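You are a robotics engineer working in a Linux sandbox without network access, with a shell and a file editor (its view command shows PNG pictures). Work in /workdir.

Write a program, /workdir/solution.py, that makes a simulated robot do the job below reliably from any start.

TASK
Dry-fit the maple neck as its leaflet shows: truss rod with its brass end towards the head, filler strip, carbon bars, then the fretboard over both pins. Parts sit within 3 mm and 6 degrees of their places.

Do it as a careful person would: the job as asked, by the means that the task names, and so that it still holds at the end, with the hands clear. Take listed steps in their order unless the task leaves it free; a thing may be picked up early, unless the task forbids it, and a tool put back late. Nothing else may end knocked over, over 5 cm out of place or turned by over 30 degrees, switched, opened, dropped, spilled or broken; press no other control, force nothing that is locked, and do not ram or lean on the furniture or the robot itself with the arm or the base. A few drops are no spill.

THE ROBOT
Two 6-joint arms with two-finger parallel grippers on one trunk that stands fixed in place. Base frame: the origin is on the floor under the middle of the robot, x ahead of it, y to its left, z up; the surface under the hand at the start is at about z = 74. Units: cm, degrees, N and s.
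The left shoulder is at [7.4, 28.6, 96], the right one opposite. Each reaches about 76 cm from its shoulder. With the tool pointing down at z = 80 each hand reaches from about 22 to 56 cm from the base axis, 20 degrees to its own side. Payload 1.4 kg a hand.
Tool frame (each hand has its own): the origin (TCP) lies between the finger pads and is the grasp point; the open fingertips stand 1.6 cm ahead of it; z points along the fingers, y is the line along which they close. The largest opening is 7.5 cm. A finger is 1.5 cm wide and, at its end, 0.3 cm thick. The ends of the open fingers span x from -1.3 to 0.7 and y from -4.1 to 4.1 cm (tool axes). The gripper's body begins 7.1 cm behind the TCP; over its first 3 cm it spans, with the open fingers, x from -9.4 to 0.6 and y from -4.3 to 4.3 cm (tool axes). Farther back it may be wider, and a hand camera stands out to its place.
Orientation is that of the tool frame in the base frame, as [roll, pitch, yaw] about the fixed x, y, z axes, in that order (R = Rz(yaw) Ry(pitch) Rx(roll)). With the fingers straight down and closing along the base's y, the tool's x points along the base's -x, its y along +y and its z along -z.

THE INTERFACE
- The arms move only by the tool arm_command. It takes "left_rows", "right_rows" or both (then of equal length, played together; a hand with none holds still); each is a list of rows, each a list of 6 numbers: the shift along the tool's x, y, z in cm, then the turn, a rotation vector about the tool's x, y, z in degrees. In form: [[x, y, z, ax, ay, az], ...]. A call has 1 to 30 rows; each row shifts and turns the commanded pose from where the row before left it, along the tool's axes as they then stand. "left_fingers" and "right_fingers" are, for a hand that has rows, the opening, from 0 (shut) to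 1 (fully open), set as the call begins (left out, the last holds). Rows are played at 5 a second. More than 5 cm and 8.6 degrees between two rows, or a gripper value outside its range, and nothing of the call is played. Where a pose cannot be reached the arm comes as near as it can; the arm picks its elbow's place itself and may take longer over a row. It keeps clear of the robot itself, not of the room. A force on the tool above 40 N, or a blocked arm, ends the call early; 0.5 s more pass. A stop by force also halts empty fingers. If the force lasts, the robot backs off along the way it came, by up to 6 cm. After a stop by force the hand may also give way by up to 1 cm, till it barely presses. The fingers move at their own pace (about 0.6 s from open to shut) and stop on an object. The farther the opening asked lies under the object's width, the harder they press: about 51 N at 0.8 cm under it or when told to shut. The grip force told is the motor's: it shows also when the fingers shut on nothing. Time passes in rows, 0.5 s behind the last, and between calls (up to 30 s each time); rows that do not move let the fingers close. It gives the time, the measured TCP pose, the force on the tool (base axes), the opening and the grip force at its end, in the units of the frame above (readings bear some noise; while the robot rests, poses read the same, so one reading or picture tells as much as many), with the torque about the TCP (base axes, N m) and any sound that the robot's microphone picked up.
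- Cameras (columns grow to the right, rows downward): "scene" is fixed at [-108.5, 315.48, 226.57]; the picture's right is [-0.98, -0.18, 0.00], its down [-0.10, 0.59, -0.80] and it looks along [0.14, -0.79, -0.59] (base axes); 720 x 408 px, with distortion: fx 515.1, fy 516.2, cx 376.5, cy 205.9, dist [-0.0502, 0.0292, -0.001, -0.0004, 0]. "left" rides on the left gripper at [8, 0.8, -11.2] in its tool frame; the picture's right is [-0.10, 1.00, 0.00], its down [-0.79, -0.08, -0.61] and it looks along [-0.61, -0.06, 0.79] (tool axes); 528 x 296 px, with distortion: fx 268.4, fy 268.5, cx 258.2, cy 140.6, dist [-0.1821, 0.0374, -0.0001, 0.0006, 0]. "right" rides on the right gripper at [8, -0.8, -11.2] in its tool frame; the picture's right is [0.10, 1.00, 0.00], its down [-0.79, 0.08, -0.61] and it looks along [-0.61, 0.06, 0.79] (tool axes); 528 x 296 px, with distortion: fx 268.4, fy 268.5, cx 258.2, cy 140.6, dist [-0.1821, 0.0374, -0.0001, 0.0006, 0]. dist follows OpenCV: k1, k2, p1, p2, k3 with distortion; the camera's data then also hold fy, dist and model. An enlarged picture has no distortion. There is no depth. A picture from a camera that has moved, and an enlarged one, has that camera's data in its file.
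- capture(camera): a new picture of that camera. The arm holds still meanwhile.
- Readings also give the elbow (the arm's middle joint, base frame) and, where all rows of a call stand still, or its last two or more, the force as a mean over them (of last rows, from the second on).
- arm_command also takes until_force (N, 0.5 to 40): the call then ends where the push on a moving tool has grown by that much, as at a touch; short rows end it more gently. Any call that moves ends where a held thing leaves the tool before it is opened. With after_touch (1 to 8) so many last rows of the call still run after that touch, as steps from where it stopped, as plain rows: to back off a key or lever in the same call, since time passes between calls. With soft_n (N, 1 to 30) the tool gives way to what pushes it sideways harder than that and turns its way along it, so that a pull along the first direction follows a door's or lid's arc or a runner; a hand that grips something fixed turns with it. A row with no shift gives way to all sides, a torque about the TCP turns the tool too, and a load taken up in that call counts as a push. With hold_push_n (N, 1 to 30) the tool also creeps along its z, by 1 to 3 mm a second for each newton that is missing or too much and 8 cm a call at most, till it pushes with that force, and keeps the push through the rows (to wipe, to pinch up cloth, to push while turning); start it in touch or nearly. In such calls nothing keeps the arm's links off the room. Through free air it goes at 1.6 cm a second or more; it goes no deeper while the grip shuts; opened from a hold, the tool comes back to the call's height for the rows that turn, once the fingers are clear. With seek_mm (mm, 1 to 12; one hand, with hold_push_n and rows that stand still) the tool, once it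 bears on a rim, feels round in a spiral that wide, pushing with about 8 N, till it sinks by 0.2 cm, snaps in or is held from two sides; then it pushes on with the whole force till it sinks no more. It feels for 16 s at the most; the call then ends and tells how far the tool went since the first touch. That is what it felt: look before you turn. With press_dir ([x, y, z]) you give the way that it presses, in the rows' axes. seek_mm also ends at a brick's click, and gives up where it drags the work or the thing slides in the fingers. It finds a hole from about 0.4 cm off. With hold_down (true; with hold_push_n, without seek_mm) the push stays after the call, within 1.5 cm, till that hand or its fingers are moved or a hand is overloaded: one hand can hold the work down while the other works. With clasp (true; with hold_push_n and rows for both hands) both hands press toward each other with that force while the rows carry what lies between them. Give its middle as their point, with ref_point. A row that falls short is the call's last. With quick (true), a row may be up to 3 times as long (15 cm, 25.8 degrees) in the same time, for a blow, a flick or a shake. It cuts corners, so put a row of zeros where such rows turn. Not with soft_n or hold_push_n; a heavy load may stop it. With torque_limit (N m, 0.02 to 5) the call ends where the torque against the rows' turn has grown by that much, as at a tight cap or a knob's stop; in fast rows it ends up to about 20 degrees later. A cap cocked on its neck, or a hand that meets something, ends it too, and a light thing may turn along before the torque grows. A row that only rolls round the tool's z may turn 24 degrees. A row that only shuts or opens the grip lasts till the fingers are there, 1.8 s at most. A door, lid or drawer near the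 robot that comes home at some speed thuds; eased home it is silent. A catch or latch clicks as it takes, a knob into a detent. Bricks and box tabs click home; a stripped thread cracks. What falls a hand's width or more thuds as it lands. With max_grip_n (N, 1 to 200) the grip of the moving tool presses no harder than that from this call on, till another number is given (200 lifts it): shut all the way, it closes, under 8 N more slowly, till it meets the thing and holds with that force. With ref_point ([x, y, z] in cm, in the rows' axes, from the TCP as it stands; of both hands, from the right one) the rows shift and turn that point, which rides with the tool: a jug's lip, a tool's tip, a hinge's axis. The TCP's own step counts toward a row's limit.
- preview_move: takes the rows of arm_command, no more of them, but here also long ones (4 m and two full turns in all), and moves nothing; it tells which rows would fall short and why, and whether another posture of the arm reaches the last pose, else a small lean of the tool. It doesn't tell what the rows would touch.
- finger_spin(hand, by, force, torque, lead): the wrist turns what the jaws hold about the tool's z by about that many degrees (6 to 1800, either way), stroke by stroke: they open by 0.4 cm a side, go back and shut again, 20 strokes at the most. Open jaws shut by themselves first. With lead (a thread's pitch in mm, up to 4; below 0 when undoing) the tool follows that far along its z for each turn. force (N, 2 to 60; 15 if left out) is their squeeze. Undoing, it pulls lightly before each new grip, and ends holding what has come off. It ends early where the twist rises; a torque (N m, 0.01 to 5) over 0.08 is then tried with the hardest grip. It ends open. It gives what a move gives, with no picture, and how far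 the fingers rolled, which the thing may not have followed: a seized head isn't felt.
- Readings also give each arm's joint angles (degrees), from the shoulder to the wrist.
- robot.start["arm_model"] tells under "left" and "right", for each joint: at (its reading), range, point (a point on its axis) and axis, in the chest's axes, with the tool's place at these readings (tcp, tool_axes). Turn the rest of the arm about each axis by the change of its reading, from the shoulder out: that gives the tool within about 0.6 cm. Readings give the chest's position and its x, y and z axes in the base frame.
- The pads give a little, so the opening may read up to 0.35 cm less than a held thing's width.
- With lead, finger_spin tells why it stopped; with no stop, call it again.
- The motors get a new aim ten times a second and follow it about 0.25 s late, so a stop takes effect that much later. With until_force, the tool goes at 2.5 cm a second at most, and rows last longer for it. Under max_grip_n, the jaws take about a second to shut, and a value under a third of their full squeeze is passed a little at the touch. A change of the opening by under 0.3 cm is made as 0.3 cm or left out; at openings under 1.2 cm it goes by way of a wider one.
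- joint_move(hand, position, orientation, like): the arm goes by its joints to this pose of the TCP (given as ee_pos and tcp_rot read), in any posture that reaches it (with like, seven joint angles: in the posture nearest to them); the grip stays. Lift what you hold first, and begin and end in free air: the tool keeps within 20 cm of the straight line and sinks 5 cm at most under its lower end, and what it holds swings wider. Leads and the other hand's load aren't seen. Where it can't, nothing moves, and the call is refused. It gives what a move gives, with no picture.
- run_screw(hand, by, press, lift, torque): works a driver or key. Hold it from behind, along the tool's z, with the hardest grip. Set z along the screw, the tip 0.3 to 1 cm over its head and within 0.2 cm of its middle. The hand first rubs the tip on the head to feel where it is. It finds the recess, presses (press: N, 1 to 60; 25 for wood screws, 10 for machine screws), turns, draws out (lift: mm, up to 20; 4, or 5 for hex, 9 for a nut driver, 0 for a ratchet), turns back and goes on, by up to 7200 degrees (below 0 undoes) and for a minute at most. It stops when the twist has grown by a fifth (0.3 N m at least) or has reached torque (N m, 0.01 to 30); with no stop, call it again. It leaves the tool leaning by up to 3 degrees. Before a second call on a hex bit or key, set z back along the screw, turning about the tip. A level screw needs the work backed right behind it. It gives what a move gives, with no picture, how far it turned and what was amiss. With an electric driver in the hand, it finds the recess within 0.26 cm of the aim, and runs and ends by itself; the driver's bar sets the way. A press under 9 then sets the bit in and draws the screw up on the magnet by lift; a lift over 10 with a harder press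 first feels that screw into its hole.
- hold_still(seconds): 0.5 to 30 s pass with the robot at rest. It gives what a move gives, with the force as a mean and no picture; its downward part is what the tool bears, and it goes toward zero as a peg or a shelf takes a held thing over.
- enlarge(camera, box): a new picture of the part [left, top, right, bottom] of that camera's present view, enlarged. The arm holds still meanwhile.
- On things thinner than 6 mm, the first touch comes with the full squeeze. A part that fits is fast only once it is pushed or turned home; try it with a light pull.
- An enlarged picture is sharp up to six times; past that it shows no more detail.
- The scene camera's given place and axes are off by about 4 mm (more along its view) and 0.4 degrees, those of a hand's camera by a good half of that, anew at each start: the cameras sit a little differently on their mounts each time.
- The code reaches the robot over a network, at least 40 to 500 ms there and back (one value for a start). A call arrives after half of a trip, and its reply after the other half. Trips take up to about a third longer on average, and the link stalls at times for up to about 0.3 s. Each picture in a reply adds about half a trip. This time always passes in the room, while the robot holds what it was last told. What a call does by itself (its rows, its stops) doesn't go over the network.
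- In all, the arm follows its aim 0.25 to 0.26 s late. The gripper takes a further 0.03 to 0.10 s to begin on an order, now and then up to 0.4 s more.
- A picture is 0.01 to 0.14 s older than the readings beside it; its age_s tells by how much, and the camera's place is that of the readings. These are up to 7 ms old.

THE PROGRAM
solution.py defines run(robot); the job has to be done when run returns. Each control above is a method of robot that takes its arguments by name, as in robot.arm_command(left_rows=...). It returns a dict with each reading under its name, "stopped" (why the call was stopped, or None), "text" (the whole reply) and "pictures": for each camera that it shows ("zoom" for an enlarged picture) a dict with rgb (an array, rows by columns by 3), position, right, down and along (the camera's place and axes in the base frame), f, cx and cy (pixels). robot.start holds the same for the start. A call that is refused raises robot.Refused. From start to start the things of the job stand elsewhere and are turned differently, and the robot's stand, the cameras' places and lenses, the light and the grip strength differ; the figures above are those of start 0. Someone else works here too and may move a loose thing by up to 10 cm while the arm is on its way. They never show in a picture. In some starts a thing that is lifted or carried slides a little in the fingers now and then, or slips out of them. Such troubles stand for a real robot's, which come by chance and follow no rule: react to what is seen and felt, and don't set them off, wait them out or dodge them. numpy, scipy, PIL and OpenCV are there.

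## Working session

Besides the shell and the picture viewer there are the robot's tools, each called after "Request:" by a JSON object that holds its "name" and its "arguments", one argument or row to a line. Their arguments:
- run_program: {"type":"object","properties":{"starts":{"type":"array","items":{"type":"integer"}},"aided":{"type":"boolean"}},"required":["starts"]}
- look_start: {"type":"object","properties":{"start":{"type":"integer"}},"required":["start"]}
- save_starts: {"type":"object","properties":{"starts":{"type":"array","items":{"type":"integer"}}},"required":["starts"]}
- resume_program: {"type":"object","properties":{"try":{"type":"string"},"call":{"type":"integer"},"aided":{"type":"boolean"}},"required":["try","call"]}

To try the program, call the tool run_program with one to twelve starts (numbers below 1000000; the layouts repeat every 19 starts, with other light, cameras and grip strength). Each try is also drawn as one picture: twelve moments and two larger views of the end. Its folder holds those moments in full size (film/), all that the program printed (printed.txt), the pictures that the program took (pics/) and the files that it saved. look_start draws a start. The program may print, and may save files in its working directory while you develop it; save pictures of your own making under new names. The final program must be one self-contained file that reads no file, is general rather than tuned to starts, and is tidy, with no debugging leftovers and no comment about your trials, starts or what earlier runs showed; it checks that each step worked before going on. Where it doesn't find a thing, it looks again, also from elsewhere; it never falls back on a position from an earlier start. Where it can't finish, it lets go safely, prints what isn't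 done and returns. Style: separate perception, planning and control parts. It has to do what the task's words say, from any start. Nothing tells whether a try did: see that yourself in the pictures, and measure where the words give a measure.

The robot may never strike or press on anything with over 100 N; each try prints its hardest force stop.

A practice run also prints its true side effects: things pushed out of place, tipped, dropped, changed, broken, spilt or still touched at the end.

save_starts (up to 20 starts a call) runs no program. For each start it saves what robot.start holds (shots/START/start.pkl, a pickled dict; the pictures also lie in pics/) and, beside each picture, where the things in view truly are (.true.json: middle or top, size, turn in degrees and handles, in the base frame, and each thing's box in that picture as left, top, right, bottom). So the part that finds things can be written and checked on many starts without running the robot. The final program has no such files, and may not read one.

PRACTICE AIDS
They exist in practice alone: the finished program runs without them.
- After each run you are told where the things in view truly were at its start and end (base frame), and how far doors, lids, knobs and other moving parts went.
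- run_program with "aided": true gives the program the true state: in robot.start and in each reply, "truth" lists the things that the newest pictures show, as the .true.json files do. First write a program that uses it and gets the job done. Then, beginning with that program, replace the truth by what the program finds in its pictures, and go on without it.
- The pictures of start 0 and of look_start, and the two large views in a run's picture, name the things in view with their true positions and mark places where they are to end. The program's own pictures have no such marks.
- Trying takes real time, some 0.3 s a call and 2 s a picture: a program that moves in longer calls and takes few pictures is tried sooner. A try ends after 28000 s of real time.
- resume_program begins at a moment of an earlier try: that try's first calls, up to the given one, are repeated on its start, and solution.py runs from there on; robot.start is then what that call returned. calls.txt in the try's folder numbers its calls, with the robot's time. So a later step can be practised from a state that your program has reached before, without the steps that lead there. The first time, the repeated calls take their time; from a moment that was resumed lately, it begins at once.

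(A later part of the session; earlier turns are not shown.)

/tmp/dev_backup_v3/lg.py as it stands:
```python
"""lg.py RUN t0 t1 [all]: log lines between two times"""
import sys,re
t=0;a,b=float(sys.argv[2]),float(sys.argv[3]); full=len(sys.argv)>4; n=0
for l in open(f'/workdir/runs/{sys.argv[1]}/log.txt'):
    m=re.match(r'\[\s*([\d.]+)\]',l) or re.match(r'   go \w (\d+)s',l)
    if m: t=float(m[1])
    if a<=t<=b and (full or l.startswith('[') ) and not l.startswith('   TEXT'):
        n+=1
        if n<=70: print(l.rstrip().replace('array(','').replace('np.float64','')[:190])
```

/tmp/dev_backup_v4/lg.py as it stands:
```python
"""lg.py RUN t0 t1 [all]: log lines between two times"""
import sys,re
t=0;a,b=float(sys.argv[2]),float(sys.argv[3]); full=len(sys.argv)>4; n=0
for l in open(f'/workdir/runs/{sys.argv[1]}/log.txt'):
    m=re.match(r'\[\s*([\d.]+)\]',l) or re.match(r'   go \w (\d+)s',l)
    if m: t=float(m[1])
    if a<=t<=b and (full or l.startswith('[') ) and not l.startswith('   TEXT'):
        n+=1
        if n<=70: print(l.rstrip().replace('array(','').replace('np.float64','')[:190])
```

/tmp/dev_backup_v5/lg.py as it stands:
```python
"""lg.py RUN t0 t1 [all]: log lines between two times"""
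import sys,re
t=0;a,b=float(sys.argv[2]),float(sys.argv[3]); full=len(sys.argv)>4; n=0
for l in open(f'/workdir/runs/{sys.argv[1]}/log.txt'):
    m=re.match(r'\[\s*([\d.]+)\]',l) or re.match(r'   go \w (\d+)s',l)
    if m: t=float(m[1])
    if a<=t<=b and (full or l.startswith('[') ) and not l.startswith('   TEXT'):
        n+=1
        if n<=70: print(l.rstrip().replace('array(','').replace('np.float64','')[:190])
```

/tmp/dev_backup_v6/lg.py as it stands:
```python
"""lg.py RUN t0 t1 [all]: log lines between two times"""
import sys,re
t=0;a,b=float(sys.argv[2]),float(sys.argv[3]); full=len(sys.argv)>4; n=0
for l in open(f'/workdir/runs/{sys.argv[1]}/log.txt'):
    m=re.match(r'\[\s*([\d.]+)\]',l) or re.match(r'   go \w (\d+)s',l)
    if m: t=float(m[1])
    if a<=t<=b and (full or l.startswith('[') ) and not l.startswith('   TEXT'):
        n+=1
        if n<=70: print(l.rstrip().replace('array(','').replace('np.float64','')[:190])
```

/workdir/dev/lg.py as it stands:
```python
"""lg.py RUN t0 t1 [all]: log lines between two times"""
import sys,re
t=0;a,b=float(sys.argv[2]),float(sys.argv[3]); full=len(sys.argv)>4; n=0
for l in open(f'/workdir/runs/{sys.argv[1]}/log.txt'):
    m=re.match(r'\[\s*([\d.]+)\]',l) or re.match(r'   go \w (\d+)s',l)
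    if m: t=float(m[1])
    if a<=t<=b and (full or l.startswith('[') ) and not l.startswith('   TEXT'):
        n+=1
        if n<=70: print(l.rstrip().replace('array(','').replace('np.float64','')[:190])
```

```bash
cd /workdir; ls dev; wc -l dev/c*.py; head -c 600 solution.py; python3 dev/lg.py 068_start4 1250 1400 | head -80
```

```text
__pycache__
ba0.pkl
ba0.py
ba1.pkl
ba1.py
board0.pkl
body.py
build.py
c1_geom.py
c2_models.py
c3_vision.py
c4_belief.py
c5_find.py
c6_plan.py
c7_control.py
c8_survey.py
c9_job.py
cc.py
collect.py
core.py
core_old.py
dbg.py
drop.json
ds.py
ed.py
ends.py
err0.py
ev.py
fin.py
final.py
final_v1.txt
final_v2.txt
final_v3.txt
fit0.py
gp.py
harness.py
init.pkl
jc.py
kin.py
lay.py
lg.py
lib.py
ml.py
moved.py
neckpics.pkl
o1.py
o2.py
o3.py
o4.py
o5.py
o6.py
o7.py
o8.py
old_job.txt
pc.py
pp.py
raw.py
rp.py
rq.py
same.py
seat.py
seq.py
sh.py
sol_board.py
sol_data.py
sol_drag.py
sol_drop.py
sol_drop2.py
sol_giveup.py
sol_nudge.py
sol_probe.py
sol_stub.py
sol_tip.py
t1.py
t2.py
t3.py
t4.py
t5.py
t6.py
t7.py
t8.py
tr.py
tx.py
vis.py
xc.py
xd.py
xp.py
xp2.py
xq.py
xr.py
xr2.py
xr3.py
xs.py
xv.py
   202 dev/c1_geom.py
   161 dev/c2_models.py
   173 dev/c3_vision.py
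   297 dev/c4_belief.py
   253 dev/c5_find.py
   385 dev/c6_plan.py
   177 dev/c7_control.py
   354 dev/c8_survey.py
   714 dev/c9_job.py
    16 dev/cc.py
    19 dev/collect.py
  2716 dev/core.py
  1272 dev/core_old.py
  6739 total
import sys; sys.path.insert(0,'/workdir/dev')
from harness import *
def job(robot):
    F=Fitter(robot); lift=Driver.lift_part; done=set()
    rng=np.random.default_rng(int(abs(robot.start['right_ee_pos'][0]*1000+robot.start['left_ee_pos'][1]*77)))
    def lp(s,part,height):
        if height!=6 or part.name in done: return lift(s,part,height)
        done.add(part.name); h=part.holder; B=s.belief; tool=B.tool(h); gap=B.arms[h].gap
        for a in rng.permutation([-15,-11,-7,7,11,15]):
            T=tool@turned_about((TIP_Z-0.2)*Z_AXIS,rotation(rad(a)*Y_AXIS)); q=s.planner.posture(h,T); up=s.[1250.5] LAY DOWN
[1267.4] second carbon bar left [41.92 -0.97 76.48] grip [-0.21 -0.    1.3 ] [  0. -10.   0.]
[1273.3] see [3, 0, 3]
[1276.6] TROUBLE the second carbon bar is no longer where it was
[1295.0] candidates [(0.91, [41.5, -1.3, 76.1])), (-0.96, [46.9, 18.8, 76.1])), (-0.94, [44. , 18.2, 78.4]))]
[1311.3]    votes 10.058515548706055
[1311.3]    section 0 [36.24  3.35 75.74] [47.07 -5.53 75.98] 10.1
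[1314.4]    attitudes [11.5]
[1321.7] examined [3, 3] False [41.66 -1.12 76.29] 0
[1321.7] second carbon bar left [41.66 -1.12 76.29] grip [-0.5  -0.    1.33] [  0. -20.   0.]
[1335.5] see [3, 0, 0]
[1335.5] TROUBLE the second carbon bar is no longer where it was
[1350.8] candidates [(0.87, [41.4, -1.4, 76.1])), (-0.95, [47. , 18.6, 76.1])), (-0.93, [43.8, 18.2, 78.4]))]
[1366.3]    votes 10.119302749633789
[1366.3]    section 0 [36.26  3.34 75.74] [47.09 -5.53 75.94] 10.1
[1369.4]    attitudes [11.]
[1376.7] examined [3, 3] False [41.67 -1.11 76.29] 0
[1376.7] second carbon bar left [41.67 -1.11 76.29] grip [-0.08 -0.    1.27] [ 0. -5.  0.]
[1390.2] see [3, 0, 3]
[1393.8] TROUBLE the second carbon bar is no longer where it was
```

```bash
cd /workdir; cat dev/c9_job.py
```

```text
# ======================================================================================
# The job: one hand works on a part while the other hand's camera watches one of its ends
# ======================================================================================

class Handling:
    def __init__(self, scout, part, hand):
        self.scout, self.belief, self.planner, self.driver = scout, scout.belief, scout.planner, scout.driver
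        self.neck, self.part, self.hand, self.watcher = scout.neck, part, hand, other(hand)
        self.end = 1  # the sign of the part's x at the watched end

    def face(self, pose):
        """Chooses the end that the watcher can reach best when the part has this pose."""
        shoulder = self.belief.arms[self.watcher].chain.points[0]
        self.end = int(np.sign(apply(inverse(pose), shoulder + 20 * X_AXIS)[0]))

    def post(self, hand, pose, end, others):
        """Brings this hand's camera to where it sees one end of the part aslant."""
        targets = apply(pose, end * (self.part.length / 2 - np.array([[1], [-2], [-5], [6], [11]])) * X_AXIS)
        bearings = heading(pose) + (end < 0) * np.pi + rad([70, -70])
        elevation = 50 if self.part.kind == "board" else 40
        return self.driver.travel_to_any(hand, self.planner.viewpoints(hand, targets, bearings, others, 23, elevation))

    def watch(self, hand, end, span):
        """An enlarged picture of one end of the part."""
        return self.scout.look(hand, [self.part], apply(self.belief.pose(self.part), self.part.end_patch(end, span)))[0]

    def peek(self):
        """An enlarged picture of the part at the fingers, from the working hand."""
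        tool = inverse(self.belief.pose(self.part)) @ self.belief.tool(self.hand)
        points = [(tool[0, 3] + np.sign(tool[0, 0]) * x, y, 0) for x in (0, 2, 4, 5.5) for y in (-3.6, 3.6)]
        return self.scout.look(self.hand, [self.part], apply(self.belief.pose(self.part), points))[0]

    def look_closely(self):
        """Measures the part with both cameras, first widely, then closely; tells whether it was there."""
        verdicts = [self.scout.look(hand, [self.part])[0] for hand in (self.watcher, self.hand)]
        verdicts.append(self.watch(self.watcher, self.end, 8))
        say('see', verdicts)
        return any(verdicts) and verdicts[-1] not in (ABSENT, ENDLESS)

    def measure_hold(self, doubt):
        """Measures how the part lies in the fingers, also if it has tipped there."""
        self.belief.loosen(self.part, doubt)
        anchor, before = self.part.anchor, self.belief.saved()
        if not self.look_closely():
            self.scout.choose_tilt(self.part)
            if not self.look_closely():
                self.part.anchor = anchor
                self.belief.restore(before)
            tell('TILT', np.degrees(turn_of(self.belief.local(self.part) @ inverse(anchor))), self.part.anchor is not anchor)

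    def check_hold(self):
        if not self.belief.in_fingers(self.hand, self.part):
            raise Trouble(f"the {self.part.name} is not in the fingers")

    def lose(self):
        self.belief.forget(self.part)
        raise Trouble(f"the {self.part.name} is no longer where it was")


class Reaching(Handling):
    """Brings the fingers to a pose in the frame of a part that lies at rest."""

    def arrive(self, goal, opening):
        belief, part, way = self.belief, self.part, np.array([self.over(goal, 6), self.over(goal, 0)])
        self.driver.travel(self.hand, way[0], opening)
        self.face(belief.pose(part))
        self.post(self.watcher, belief.pose(part), self.end, way)
        belief.loosen(part, (0.3, 0.1, 0.02, 0.3, 0.03, 0.3))
        if not self.look_closely():
            self.lose()

    def miss(self, goal):
        """How far the fingertips are from their goal, in the part's axes."""
        tool = inverse(self.belief.pose(self.part)) @ self.belief.tool(self.hand)
        return apply(tool, TIP_Z * Z_AXIS) - apply(goal, TIP_Z * Z_AXIS)

    def over(self, goal, height):
        return self.planner.over(self.hand, self.belief.pose(self.part) @ goal, height)

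    def reach_down(self, goal, opening, within, roll=0.0):
        """Stops short till the fingers are sure to pass the part, which has this roll as seen from where they come.

        The joints stick, so each try ends a little elsewhere; the later ones are judged more mildly.
        Fingers that come to stand on something go up again, and close in as far as the part allows.
        """
        part, height = self.part, 1.5
        for mildness in np.linspace(0.85, 2.1, 9):
            droop = self.driver.droop[self.hand].copy()
            self.driver.approach(self.hand, self.over(goal, height), opening)
            if not self.peek():
                self.lose()
            miss = rotation(roll * X_AXIS) @ self.miss(goal)
            say('grasp miss', miss)
            if (np.abs(miss) < mildness * np.array(within)).all():
                return
            held_up = height == 0 and miss[2] > 0.3
            height = 1.5 if held_up or abs(miss[1]) > 2 * mildness * within[1] else 0
            if held_up:
                self.driver.droop[self.hand] = droop
                opening = opening if part is self.neck else min(opening, max(opening - 0.7, part.width + LEAST_SPARE))
        raise Cramped(f"the fingers did not get to the {part.name}")

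    def sweep(self, shifts):
        """Moves the fingers through these shifts from where they are, in the base's axes."""
        path = self.planner.posture(self.hand, pose_of(np.eye(3), shifts) @ self.belief.tool(self.hand))
        self.driver.step_by(self.hand, path - self.belief.joints(self.hand))

    def push(self, shift):
        """Moves the fingers straight on by so much in the part's axes."""
        self.sweep(np.outer([0.5, 1], self.belief.pose(self.part)[:3, :3] @ shift))


class Drag(Reaching):
    """Presses the shut fingertips on a strip and drags it aside, away from what it lies against."""

    def run(self, touch, aside):
        self.arrive(touch, 0)
        self.reach_down(touch, 0, (1, 0.12, 0.2), roll_of(self.belief.pose(self.part)))
        self.sweep(np.outer([0, 1, 2], aside) - 0.9 * Z_AXIS)
        say('dragged', self.miss(touch))
        self.driver.lift(self.hand, 6)


class Swing(Reaching):
    """Pulls one side of the board nearer with the shut fingers."""

    def run(self, point, hook, swung):
        belief, part, hand, far = self.belief, self.part, self.hand, np.sign(point[1])
        self.arrive(hook, 0)
        self.reach_down(hook, 0, (0.8, 0.3, 0.25))
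        for gap in (HOOK_GAP + far * self.miss(hook)[1], 0.1, 0.1):
            pull = far * (point[1] - apply(inverse(belief.pose(part)) @ swung, (*point, 0))[1])
            if pull < 0.3:
                break
            self.push(-far * (pull + gap) * Y_AXIS)
            belief.put(part, swung, (0.5, 0.5, 0.03, 0.5, 0.05, 2))
            if not self.look_closely():
                self.lose()
            say('swung', pull, (inverse(swung) @ belief.pose(part))[:3, 3], np.degrees(turn_of(inverse(swung) @ belief.pose(part))))
        self.driver.lift(hand, 5)


class Nudge(Reaching):
    """Shifts a strip that lies too far along its channel. The fingers go by the neck, as the strip hardly shows."""

    def __init__(self, scout, strip):
        super().__init__(scout, scout.neck, HANDS[0])
        self.strip = strip

    def lose(self):
        raise Trouble("the neck does not show")

    def come_down(self, place, asides, opening, within):
        self.hand, goal = self.planner.choose_touch(self.strip.seat * (1, 1, 0) + place, asides)
        if self.hand is None:
            raise Trouble(f"the {self.strip.name} is out of reach")
        self.watcher = other(self.hand)
        self.arrive(goal, FULL_GAP)
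        self.reach_down(goal, opening, within)
        return goal

    def draw(self, end):
        """Pinches an end that rests on the wood beyond the channel, and draws it back till it can drop in."""
        opening = self.strip.width + SPARES[0]
        self.come_down((end * (self.strip.length / 2 - 4.5), 0, 0), [0], opening, (0.5, 0.25, 0.1))
        self.driver.fingers(self.hand, 0)
        say('pinched', self.belief.arms[self.hand].gap)
        self.push(-1.5 * end * X_AXIS)
        say('drawn', self.belief.arms[self.hand].gap)
        self.driver.relax(self.hand)
        self.driver.fingers(self.hand, opening)
        self.driver.lift(self.hand, 6)

    def poke(self, slide):
        """One open finger dips into the pocket at the head, and pushes the filler toward the heel."""
        aside = FULL_GAP / 2 + 0.17
        place = (self.strip.length / 2 + slide + 1.3, 0, -0.36)
        goal = self.come_down(place, (-aside, aside), FULL_GAP, (0.3, 0.14, 0.1))
        for gap in (0.4 + self.miss(goal)[0], *[0] * 6):
            say('poke %.2f' % slide, self.miss(goal))
            self.push(-self.miss(goal) * (0, 1, 1) - (gap + 0.8 * slide) * X_AXIS)
            self.peek()
            self.watch(self.watcher, self.end, 8)
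            slide = self.scout.slide_in_channel(self.watcher, self.strip, self.end)
            if not slide > 0.12:
                break
        say('poke %.2f' % slide, self.miss(goal))
        self.push(0.5 * X_AXIS + 0.2 * Z_AXIS)
        self.driver.lift(self.hand, 6)


class Pick(Reaching):
    def run(self, grip, righting):
        """Picks the part up. Tells False, and leaves it, if it turns out to lie the other way round."""
        belief, driver, part, hand = self.belief, self.driver, self.part, self.hand
        self.arrive(righting @ grip, FULL_GAP)
        if part.kind == "rod" and self.scout.shows_brass(self.watcher, part, self.end) == (self.end < 0):
            belief.reframe(part, turned_about(SLEEVE_X * X_AXIS, rotation(np.pi * Z_AXIS)))
            belief.loosen(part, (0.3, 0, 0, 0, 0, 0))
            return False
        leaning = abs(roll_of(righting))
        goal = righting @ raised(grip, -min(0.5 * leaning, 0.2))  # the pads have to get under a leaning strip's corner
        spare = self.planner.tightness(part, belief.pose(part) @ goal[None])[1][0]
        if part.disturbed and part.kind != "board":  # it may lie close to another strip
            spare = SPARES[-1]
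        within = (0.5, 0.3 if part.kind == "board" else 0.2 - 0.1 * leaning, 0.15 * part.size[2])
        self.reach_down(goal, part.width + spare + leaning, within, roll_of(belief.pose(part)))
        driver.fingers(hand, 0)
        belief.reframe(part, righting)
        belief.loosen(part, (0, 0, 0.3 * leaning, 0, 0, 0))
        self.check_grip()
        self.take_hold()
        part.source, lowest = (belief.pose(part), belief.tool(hand)), self.lowest()
        self.peek()
        driver.lift_part(part, 6)
        self.check_hold()
        belief.loosen(part, (0.1, 0.02, 0.05, 0.5, 1.0, 0.3))
        self.peek()
        self.measure_hold(np.zeros(6))
        sunk = lowest + 6 - self.lowest()
        if sunk > 3.5:  # one end hangs low
            driver.lift(hand, sunk)
        say(part.name, 'sunk %.1f' % sunk, 'in hand', belief.arms[hand].gap, (inverse(belief.local(part)) @ inverse(grip))[:3, 3], np.degrees(turn_of(belief.local(part) @ grip)))
        return True

    def lowest(self):
        return apply(self.belief.pose(self.part), self.part.axis())[:, 2].min()

    def check_grip(self):
        part, thickness = self.part, self.belief.thickness(self.hand)
        say('thickness %.2f' % thickness)
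        self.belief.feel(self.hand, part)
        if thickness > 0.3 and abs(thickness - part.width) > (0.87 if part.kind == "board" else 0.1):
            raise Cramped(f"the {part.name} is caught by its corners, or another part with it")
        self.check_hold()

    def take_hold(self):
        """The part now rides with the hand; a strip is squared up between the pads."""
        belief, part = self.belief, self.part
        belief.loosen(part, (0.08, 0.3, 0.06, 4, 0.3, 2))
        belief.hand_over(part, self.hand)
        if part.kind != "board":
            closing = belief.local(part)[1]  # the tool's y in the part's axes, and the part's offset along it
            rates = np.zeros((3, len(belief.state)))
            rates[:, part.slot] = np.eye(6)[[1, 3, 5]]
            surprise = np.sign(closing[1]) * np.array([-closing[3], closing[2], -closing[0]])
            belief.learn(rates, surprise, (0.03, rad(0.4), rad(0.3)))


class Passing(Pick):
    """The other hand takes a held part over in the air. It comes at the part's true top, so the part ends upright."""

    def __init__(self, scout, part, change):
        super().__init__(scout, part, other(part.holder))
        self.change = change  # from the part's frame to its upright one

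    def over(self, goal, height, around=0.0):
        upright = self.belief.pose(self.part) @ self.change @ frame(turn=around * X_AXIS)
        return self.planner.posture(self.hand, upright @ raised(inverse(self.change) @ goal, height))

    def lose(self):
        raise Trouble(f"the {self.part.name} does not show in the fingers")

    def run(self, hold, grip):
        belief, driver, part, hand = self.belief, self.driver, self.part, self.hand
        goal = self.change @ grip
        driver.travel(self.watcher, hold)
        belief.shake(self.watcher, 0, 3)
        for around in rad([-40, 40]):  # views from aside tell how far off it is
            if driver.travel_to_any(hand, [self.over(goal, PASS_GAP + 1, around)]):
                self.size_up()
        driver.travel(hand, self.over(goal, PASS_GAP), FULL_GAP)
        self.size_up()
        outward = {self.watcher: belief.pose(part)[:3, 2], hand: (belief.pose(part) @ self.change)[:3, 2]}
        try:
            self.reach_down(goal, part.size[1] + SPARES[0], (0.5, 0.2, 0.1), -roll_of(self.change))
            driver.fingers(hand, 0)
            say('pass gap', belief.arms[hand].gap)
            if abs(belief.thickness(hand) / part.size[1] - 1) > 0.25:
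                raise Trouble(f"the {hand} hand did not get hold of the {part.name}")
            belief.reframe(part, self.change)
            part.set_overturned(False)
            self.take_hold()
            part.source = None
        finally:
            free = other(part.holder)
            driver.fingers(free, FULL_GAP)
            driver.follow(free, [self.planner.posture(free, frame(PASS_GAP * outward[free]) @ belief.tool(free))], 4)
        self.check_hold()
        belief.loosen(part, (0.1, 0.02, 0.1, 2, 1.5, 0.3))
        self.peek()

    def size_up(self):
        if not self.belief.in_fingers(self.watcher, self.part):
            self.lose()
        self.scout.look(self.hand, [self.part])
        self.peek()


class Placing(Handling):
    """Sets a held part down on the neck aslant, one end first. It is steered by that end and by its middle.

    A strip's middle is where the fingers hold it.
    """

    # How closely the leading end (x, y, z) and the middle (y, z) have to follow a step.
< truncated lines 309-417 >
...elf):
        where = np.array([-0.45 * self.lead, 0, 0.65, 0, 1.0])
        self.carry(where)
        for width in (0.2, 0.3, 0.4):
            self.hover(where)
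            if self.tips_below() > -0.04:
                raise BadGrip(f"the fingertips reach below the {self.part.name}")
            if self.enter(where, width) and self.butt() and self.sink():
                return self.let_go()
            tell('retry', self.part.kind)
            self.withdraw()
        raise Trouble(f"the {self.part.name} did not go into its channel")

    def enter(self, where, width):
        """Dips the leading end into the channel, short of the channel's end. Swaying, it finds the gap."""
        self.settle(where - (0, 0, 0.3, 0, 0), self.ENTERING, (0.45, 0.12, 0.4, 0.15, 1))
        self.steer(self.off(where - (0, 0, 1.15, 0, 0.3)), self.ENTERING, np.outer(self.ZIGZAG, (0, width, 0, 0, 0)))
        return self.standing()[0, 2] < -0.25

    def butt(self):
        """The rod and the bars fill their channels, so they are pushed against the wall at their leading end."""
        if self.part.kind == "filler":
            return True
        where = (0.35 * self.lead, 0, -0.65, 0, self.tips_below() + 0.8)
        for _ in range(4):
            self.steer(self.off(where) * (1, 0, 1, 1, 1), self.POISED)
            along, _, end = self.standing()[0]
            if end > -0.1 or self.lead * along > 0:
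                break
        return end < -0.1

    def sink(self):
        """Lowers the strip till the fingertips stand on the neck. Its leading end stays down and guides the rest in.

        The wrist levels the strip even if the shoulder sticks, so no step is longer than that end is deep.
        """
        filler = self.part.kind == "filler"
        for leeway in np.linspace(0.11, 0.19, 9):
            deepest = self.tips_below()
            (along, _, end), (_, _, middle), (_, _, far) = self.standing()
            if end > -0.03:
                break
            down, astray = middle < min(deepest + 0.2, -0.04), filler and abs(along) > leeway
            if down and not astray and far < (0.15 if filler else -0.1):
                return True
            end_goal = np.clip(1.5 * deepest, -0.6, -0.22) if down and not astray else -0.6
            # Friction holds a strip back while the fingertips stand on the neck, so they come up to shift it.
            shift = self.off((0, 0, end_goal, 0, deepest + (0.4 if astray else -0.15)))
            shift[:2] = shift[0] if filler else 0.12 * self.lead, 0
            shift[4] = max(shift[4], min(end + 0.15, -0.15))
            self.steer(shift, self.SINKING)
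        return False

    def inspect(self):
        """Whether the strip lies in its channel, which ends stand out, and how far it has slid toward the head."""
        scout, part, pose = self.scout, self.part, self.belief.pose(self.neck) @ frame(self.part.seat)
        self.belief.put(part, pose, (0.1, 0.03, 0.03, 1, 0.1, 0.1))
        if part.kind == "rod" and not scout.shows_from_above(self.hand, part):
            return False, [], 0
        seen, proud, slides = [], [], []
        for hand, end in ((self.watcher, self.end), (self.hand, -self.end)):
            self.post(hand, pose, end, self.belief.joints(other(hand)))
            scout.look(hand)
            self.watch(hand, end, 6)
            seen.append(scout.shows_in_channel(hand, part))
            proud += [] if scout.lies_flush(hand, part) else [end]
            slides += [scout.slide_in_channel(hand, part, end)] if part.kind == "filler" else []
        there = part.kind == "rod" or (any(seen) and False not in seen)
        tell(part.kind, self.hand[0], 'there', there, 'proud', proud, np.array(slides))
        return there, proud, 0 if np.isnan(slides).all() else np.nanmean(slides)

    def check(self):
        """Whether the strip that has left the fingers lies in its place, or can be nudged there."""
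        self.part.fitted = True
        there, proud, slide = self.inspect()
        for leeway in (0.18, 0.18, 0.22):
            if there and len(proud) == 1:
                Nudge(self.scout, self.part).draw(proud[0])
            elif there and not proud and slide > leeway:
                Nudge(self.scout, self.part).poke(slide)
            else:
                break
            there, proud, slide = self.inspect()
        if not there or proud or slide > 0.3:
            self.belief.forget(self.part)
        return self.part.fitted


class BoardPlacing(Placing):
    ON_PIN = PIN_HEIGHT - 0.25   # an end that has got lower than this has its pin in its hole
    OFF_PIN = PIN_HEIGHT - 0.16  # and has it there till it is higher than this

    def run(self):
        if self.tips_below() > 0.15:
            return self.set_down()
        above = np.array([0, 0, PIN_HEIGHT + 0.55, 0, PIN_HEIGHT + 0.8])
        self.carry(above)
        self.driver.approach(self.hand, self.posture_for(above, 1.2))  # the arm learns how far the load draws it down
        for short, width in ((0.25, 0.15), (0.12, 0.25), (0.35, 0.25), (0.18, 0.35)):
            where = above - (short * self.lead, 0, 0, 0, 0)
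            self.hover(where)
            if self.first_pin(where, width) and self.second_pin():
                return self.let_go()
            tell('retry board')
            self.withdraw()
        raise Trouble("the fretboard did not go over its pins")

    def first_pin(self, where, width):
        """Lowers the leading end on its pin, short of the hole. Pressed down it slides on; swaying, it drops in."""
        self.settle(where - (0, 0, 0.3, 0, 0), (0.07, 0.05, 0.2, 0.1, 0.6), (0.12, 0.1, 0.25, 0.2, 1))
        sways = np.outer(np.r_[self.ZIGZAG[:4], self.ZIGZAG], (0, width, 0, 0, 0))
        shift = self.off(where - (0, 0, where[2] + 0.1, 0, 0.3))
        for _ in range(3):
            self.steer(shift, (0.08, 0.06, 0.15, 0.15, 0.6), sways)
            if self.standing()[0, 2] < self.ON_PIN:
                return True
            shift = self.off(where * (0, 0, 0, 0, 0.8)) * (1, 1, 0, 1, 1) - (0, 0, 0.15, 0, 0)
        return False

    def second_pin(self):
        """Swings the board about the first pin while its other end comes down."""
        for width in (0.12, 0.2, 0.25):
            self.settle((0, 0, 0.1, 0, 0.7), self.POISED, (1, 1, 1, 0.06, 0.5))
            if self.standing()[0, 2] > self.OFF_PIN:
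                break
            sways = np.outer(self.ZIGZAG, (0, 0, 0, width, 0))
            self.steer(self.off((0, 0, -0.1, 0, -0.15)) * (0, 0, 1, 1, 1), self.SINKING, sways)
            if (self.standing()[::2, 2] < (self.OFF_PIN, self.ON_PIN)).all():
                return True
        return False

    def set_down(self):
        """Lays the board on the neck beside its place, on one pin and overhanging, to be gripped anew."""
        y = -0.5 * self.planner.outward()
        x = 2.2 * np.sign(PINS[np.argmax(y * PINS[:, 1]), 0])
        self.carry((x, y, 1.6, y, 1.6))
        self.hover((x, y, 1.6, y, 1.6))
        for _ in range(3):
            self.steer(self.off((x, y, 0.1, y, 0.1)), self.SINKING)
            if self.standing()[1, 2] < PIN_HEIGHT:
                break
        self.let_go()

    def check(self):
        """Whether the board that has left the fingers lies on the neck with both pins in its holes."""
        if self.part.anchor is None:
            return False
        self.belief.loosen(self.part, (0.1, 0.1, 0.2, 2, 0.5, 0.3))
        seen = self.look_closely()
        if self.post(self.hand, self.belief.pose(self.part), -self.end, self.belief.joints(self.watcher)):
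            self.scout.look(self.hand, [self.part])
            self.watch(self.hand, -self.end, 8)
        tell('left', seen, self.standing().ravel())
        return seen and np.abs(self.standing()).max() < 0.25


class Fitter:
    ATTEMPTS = 18  # for each part
    SETBACKS = 4   # after so many troubles with one grip the part is laid down and taken anew

    def __init__(self, robot):
        self.neck = Body("neck", "neck", [neck_shape()], (NECK_LENGTH, 5.35, NECK_HEIGHT))
        rod, filler, bar = np.array([(43.3, 0.62, 0.95), (40.6, 0.6, 0.6), (37.0, 0.5, 0.95)])
        bar_shapes = [strip_shape(*bar), strip_shape(*bar[[0, 2, 1]])]
        board_shapes = [board_shape(True), board_shape(False)]
        self.parts = [
            Body("truss rod", "rod", [rod_shape(*rod), rod_shape(*rod[[0, 2, 1]])], rod, (1.2, 0, -0.65), 0.4),
            Body("filler strip", "filler", [strip_shape(*filler)], filler, (-0.08, 0, -0.05), 0.23),
            Body("first carbon bar", "bar", bar_shapes, bar, (0, SIDE_CHANNEL_Y, -0.05), 0.38),
            Body("second carbon bar", "bar", bar_shapes, bar, (0, -SIDE_CHANNEL_Y, -0.05), 0.38),
            Body("fretboard", "board", board_shapes, (NECK_LENGTH, 5.25, 0.6), (0, 0, 0.6), 0.52, -0.95)]
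        self.belief = Belief(robot.start, [self.neck, *self.parts])
        self.planner = Planner(self.belief, self.neck)
        self.driver = Driver(robot, self.belief, self.planner)
        self.scout = Scout(self.belief, self.planner, self.driver, self.neck)
        self.swung = False
        self.cramped = False  # the last try found no room beside a part that had fallen
        self.drag_sides = itertools.cycle((0, 1, 0, -1))

    def fetch(self, part):
        if part.anchor is None:
            self.scout.find(part)
        if part.kind == "board":
            self.swing(part)
        elif self.cramped:
            self.drag(part)
        for _ in range(2):
            pose = self.belief.pose(part)
            righting = self.planner.righting(part, pose)
            _, hand, grip = self.planner.choose_grip(part, pose @ righting)
            if hand is None:
                raise Cramped(f"the {part.name} is out of reach")
            say(part.name, hand, self.belief.pose(part)[:3, 3], 'grip', grip[:3, 3], np.degrees(turn_of(grip @ inverse(frame(turn=pointing_down(np.pi * (grip[0, 0] > 0)))))))
            self.planner.failed[hand].append(self.planner.posture(hand, pose @ righting @ grip))
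            if Pick(self.scout, part, hand).run(grip, righting):
                return
        raise Trouble(f"it does not show which way the {part.name} points")

    def ready(self, part):
        """Gets the part upright into a hand that can set it on its seat."""
        if part.holder is None:
            self.fetch(part)
        for _ in range(2):
            if part.overturned or not (part.kind == "board" or self.planner.reaches_seat(part)):
                tell('PASS', part.name, part.holder, part.overturned)
                plan = self.planner.choose_pass(part)
                if plan is None:
                    Placing(self.scout, part).lay_down()
                    raise Trouble(f"the {part.name} cannot be passed to the other hand")
                hold, change, grip = plan
                Passing(self.scout, part, change).run(hold, grip)
        self.planner.failed = {hand: [] for hand in HANDS}

    def swing(self, board):
        """Draws the board nearer, once, if it lies far away."""
        point, swung = (None, None) if self.swung else self.planner.choose_swing(board)
        hand, hook = self.planner.choose_hook(board, point) if point else (None, None)
        if hand:
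            say('swing', hand, self.belief.pose(board)[:3, 3], (inverse(self.belief.pose(self.neck)) @ self.belief.pose(board))[:3, 3], swung[:3, 3])
            Swing(self.scout, board, hand).run(point, hook, swung)
            self.swung = True

    def drag(self, strip):
        """Drags a strip away from the jig. One that has met another goes to either side in turn, every other time."""
        neck = self.belief.pose(self.neck)
        y = (inverse(neck) @ self.belief.pose(strip))[1, 3]
        aside = np.sign(y) * (1 if abs(y) < JIG_HALF_WIDTH + 2 else next(self.drag_sides)) * neck[:3, 1]
        hand, touch = self.planner.choose_drag(strip, aside)
        self.cramped = False
        if hand and aside.any():
            tell('DRAG', hand, round(y, 2), touch[:3, 3], np.degrees(roll_of(touch)).round())
            Drag(self.scout, strip, hand).run(touch, aside)
            self.belief.forget(strip)
            self.stand_back()
            self.scout.find(strip)

    def recover(self, part):
        """After a trouble the hands get clear of the things. A part that is not in the fingers has to be found anew."""
        if part.holder:
            self.belief.feel(part.holder, part)
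        if not (part.holder and self.belief.in_fingers(part.holder, part)):
            self.belief.forget(part)
        for hand in HANDS:
            if self.belief.tool(hand)[2, 3] < TABLE_Z + NECK_HEIGHT + (9 if part.holder == hand else 5):
                with contextlib.suppress(Trouble):
                    if part.holder == hand:
                        self.driver.lift_part(part, 4)
                    else:
                        self.driver.fingers(hand, self.belief.arms[hand].gap + 1.2)
                        self.driver.lift(hand, 6)
        if part.anchor is None:
            self.stand_back()

    def stand_back(self):
        for hand in sorted(HANDS, key=lambda hand: -self.belief.tool(hand)[2, 3]):
            with contextlib.suppress(Trouble):
                self.driver.make_way(hand, self.belief.joints(other(hand)))

    def fit(self, part):
        placing, reason, self.cramped = None, "it did not stay in its place", False
        setbacks = 0  # troubles in a row with the part still in the fingers
        for _ in range(self.ATTEMPTS):
            try:
                if setbacks >= self.SETBACKS:
                    tell('LAY DOWN')
                    placing, setbacks = None, 0
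                    Placing(self.scout, part).lay_down()
                if placing is None or part.overturned:
                    self.ready(part)
                    placing = (BoardPlacing if part.kind == "board" else StripPlacing)(self.scout, part)
                if part.holder:
                    placing.run()
                if placing.check():
                    return
                placing, setbacks = None, 0
            except Trouble as trouble:
                tell('TROUBLE', trouble)
                reason, self.cramped = trouble, isinstance(trouble, Cramped) and part.disturbed and placing is None
                self.recover(part)
                setbacks = 0 if part.holder is None else self.SETBACKS if isinstance(trouble, BadGrip) else setbacks + 1
        if part.holder:
            Placing(self.scout, part).lay_down()
        raise Trouble(reason)

    def run(self):
        remaining = list(self.parts)
        try:
            self.scout.find_neck()
            while remaining:
                self.fit(remaining[0])
                remaining.pop(0)
        except Trouble as trouble:
            print(f"Not fitted: {', '.join(part.name for part in remaining)} ({trouble}).")
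        self.stand_back()


def run(robot):
    Fitter(robot).run()
```

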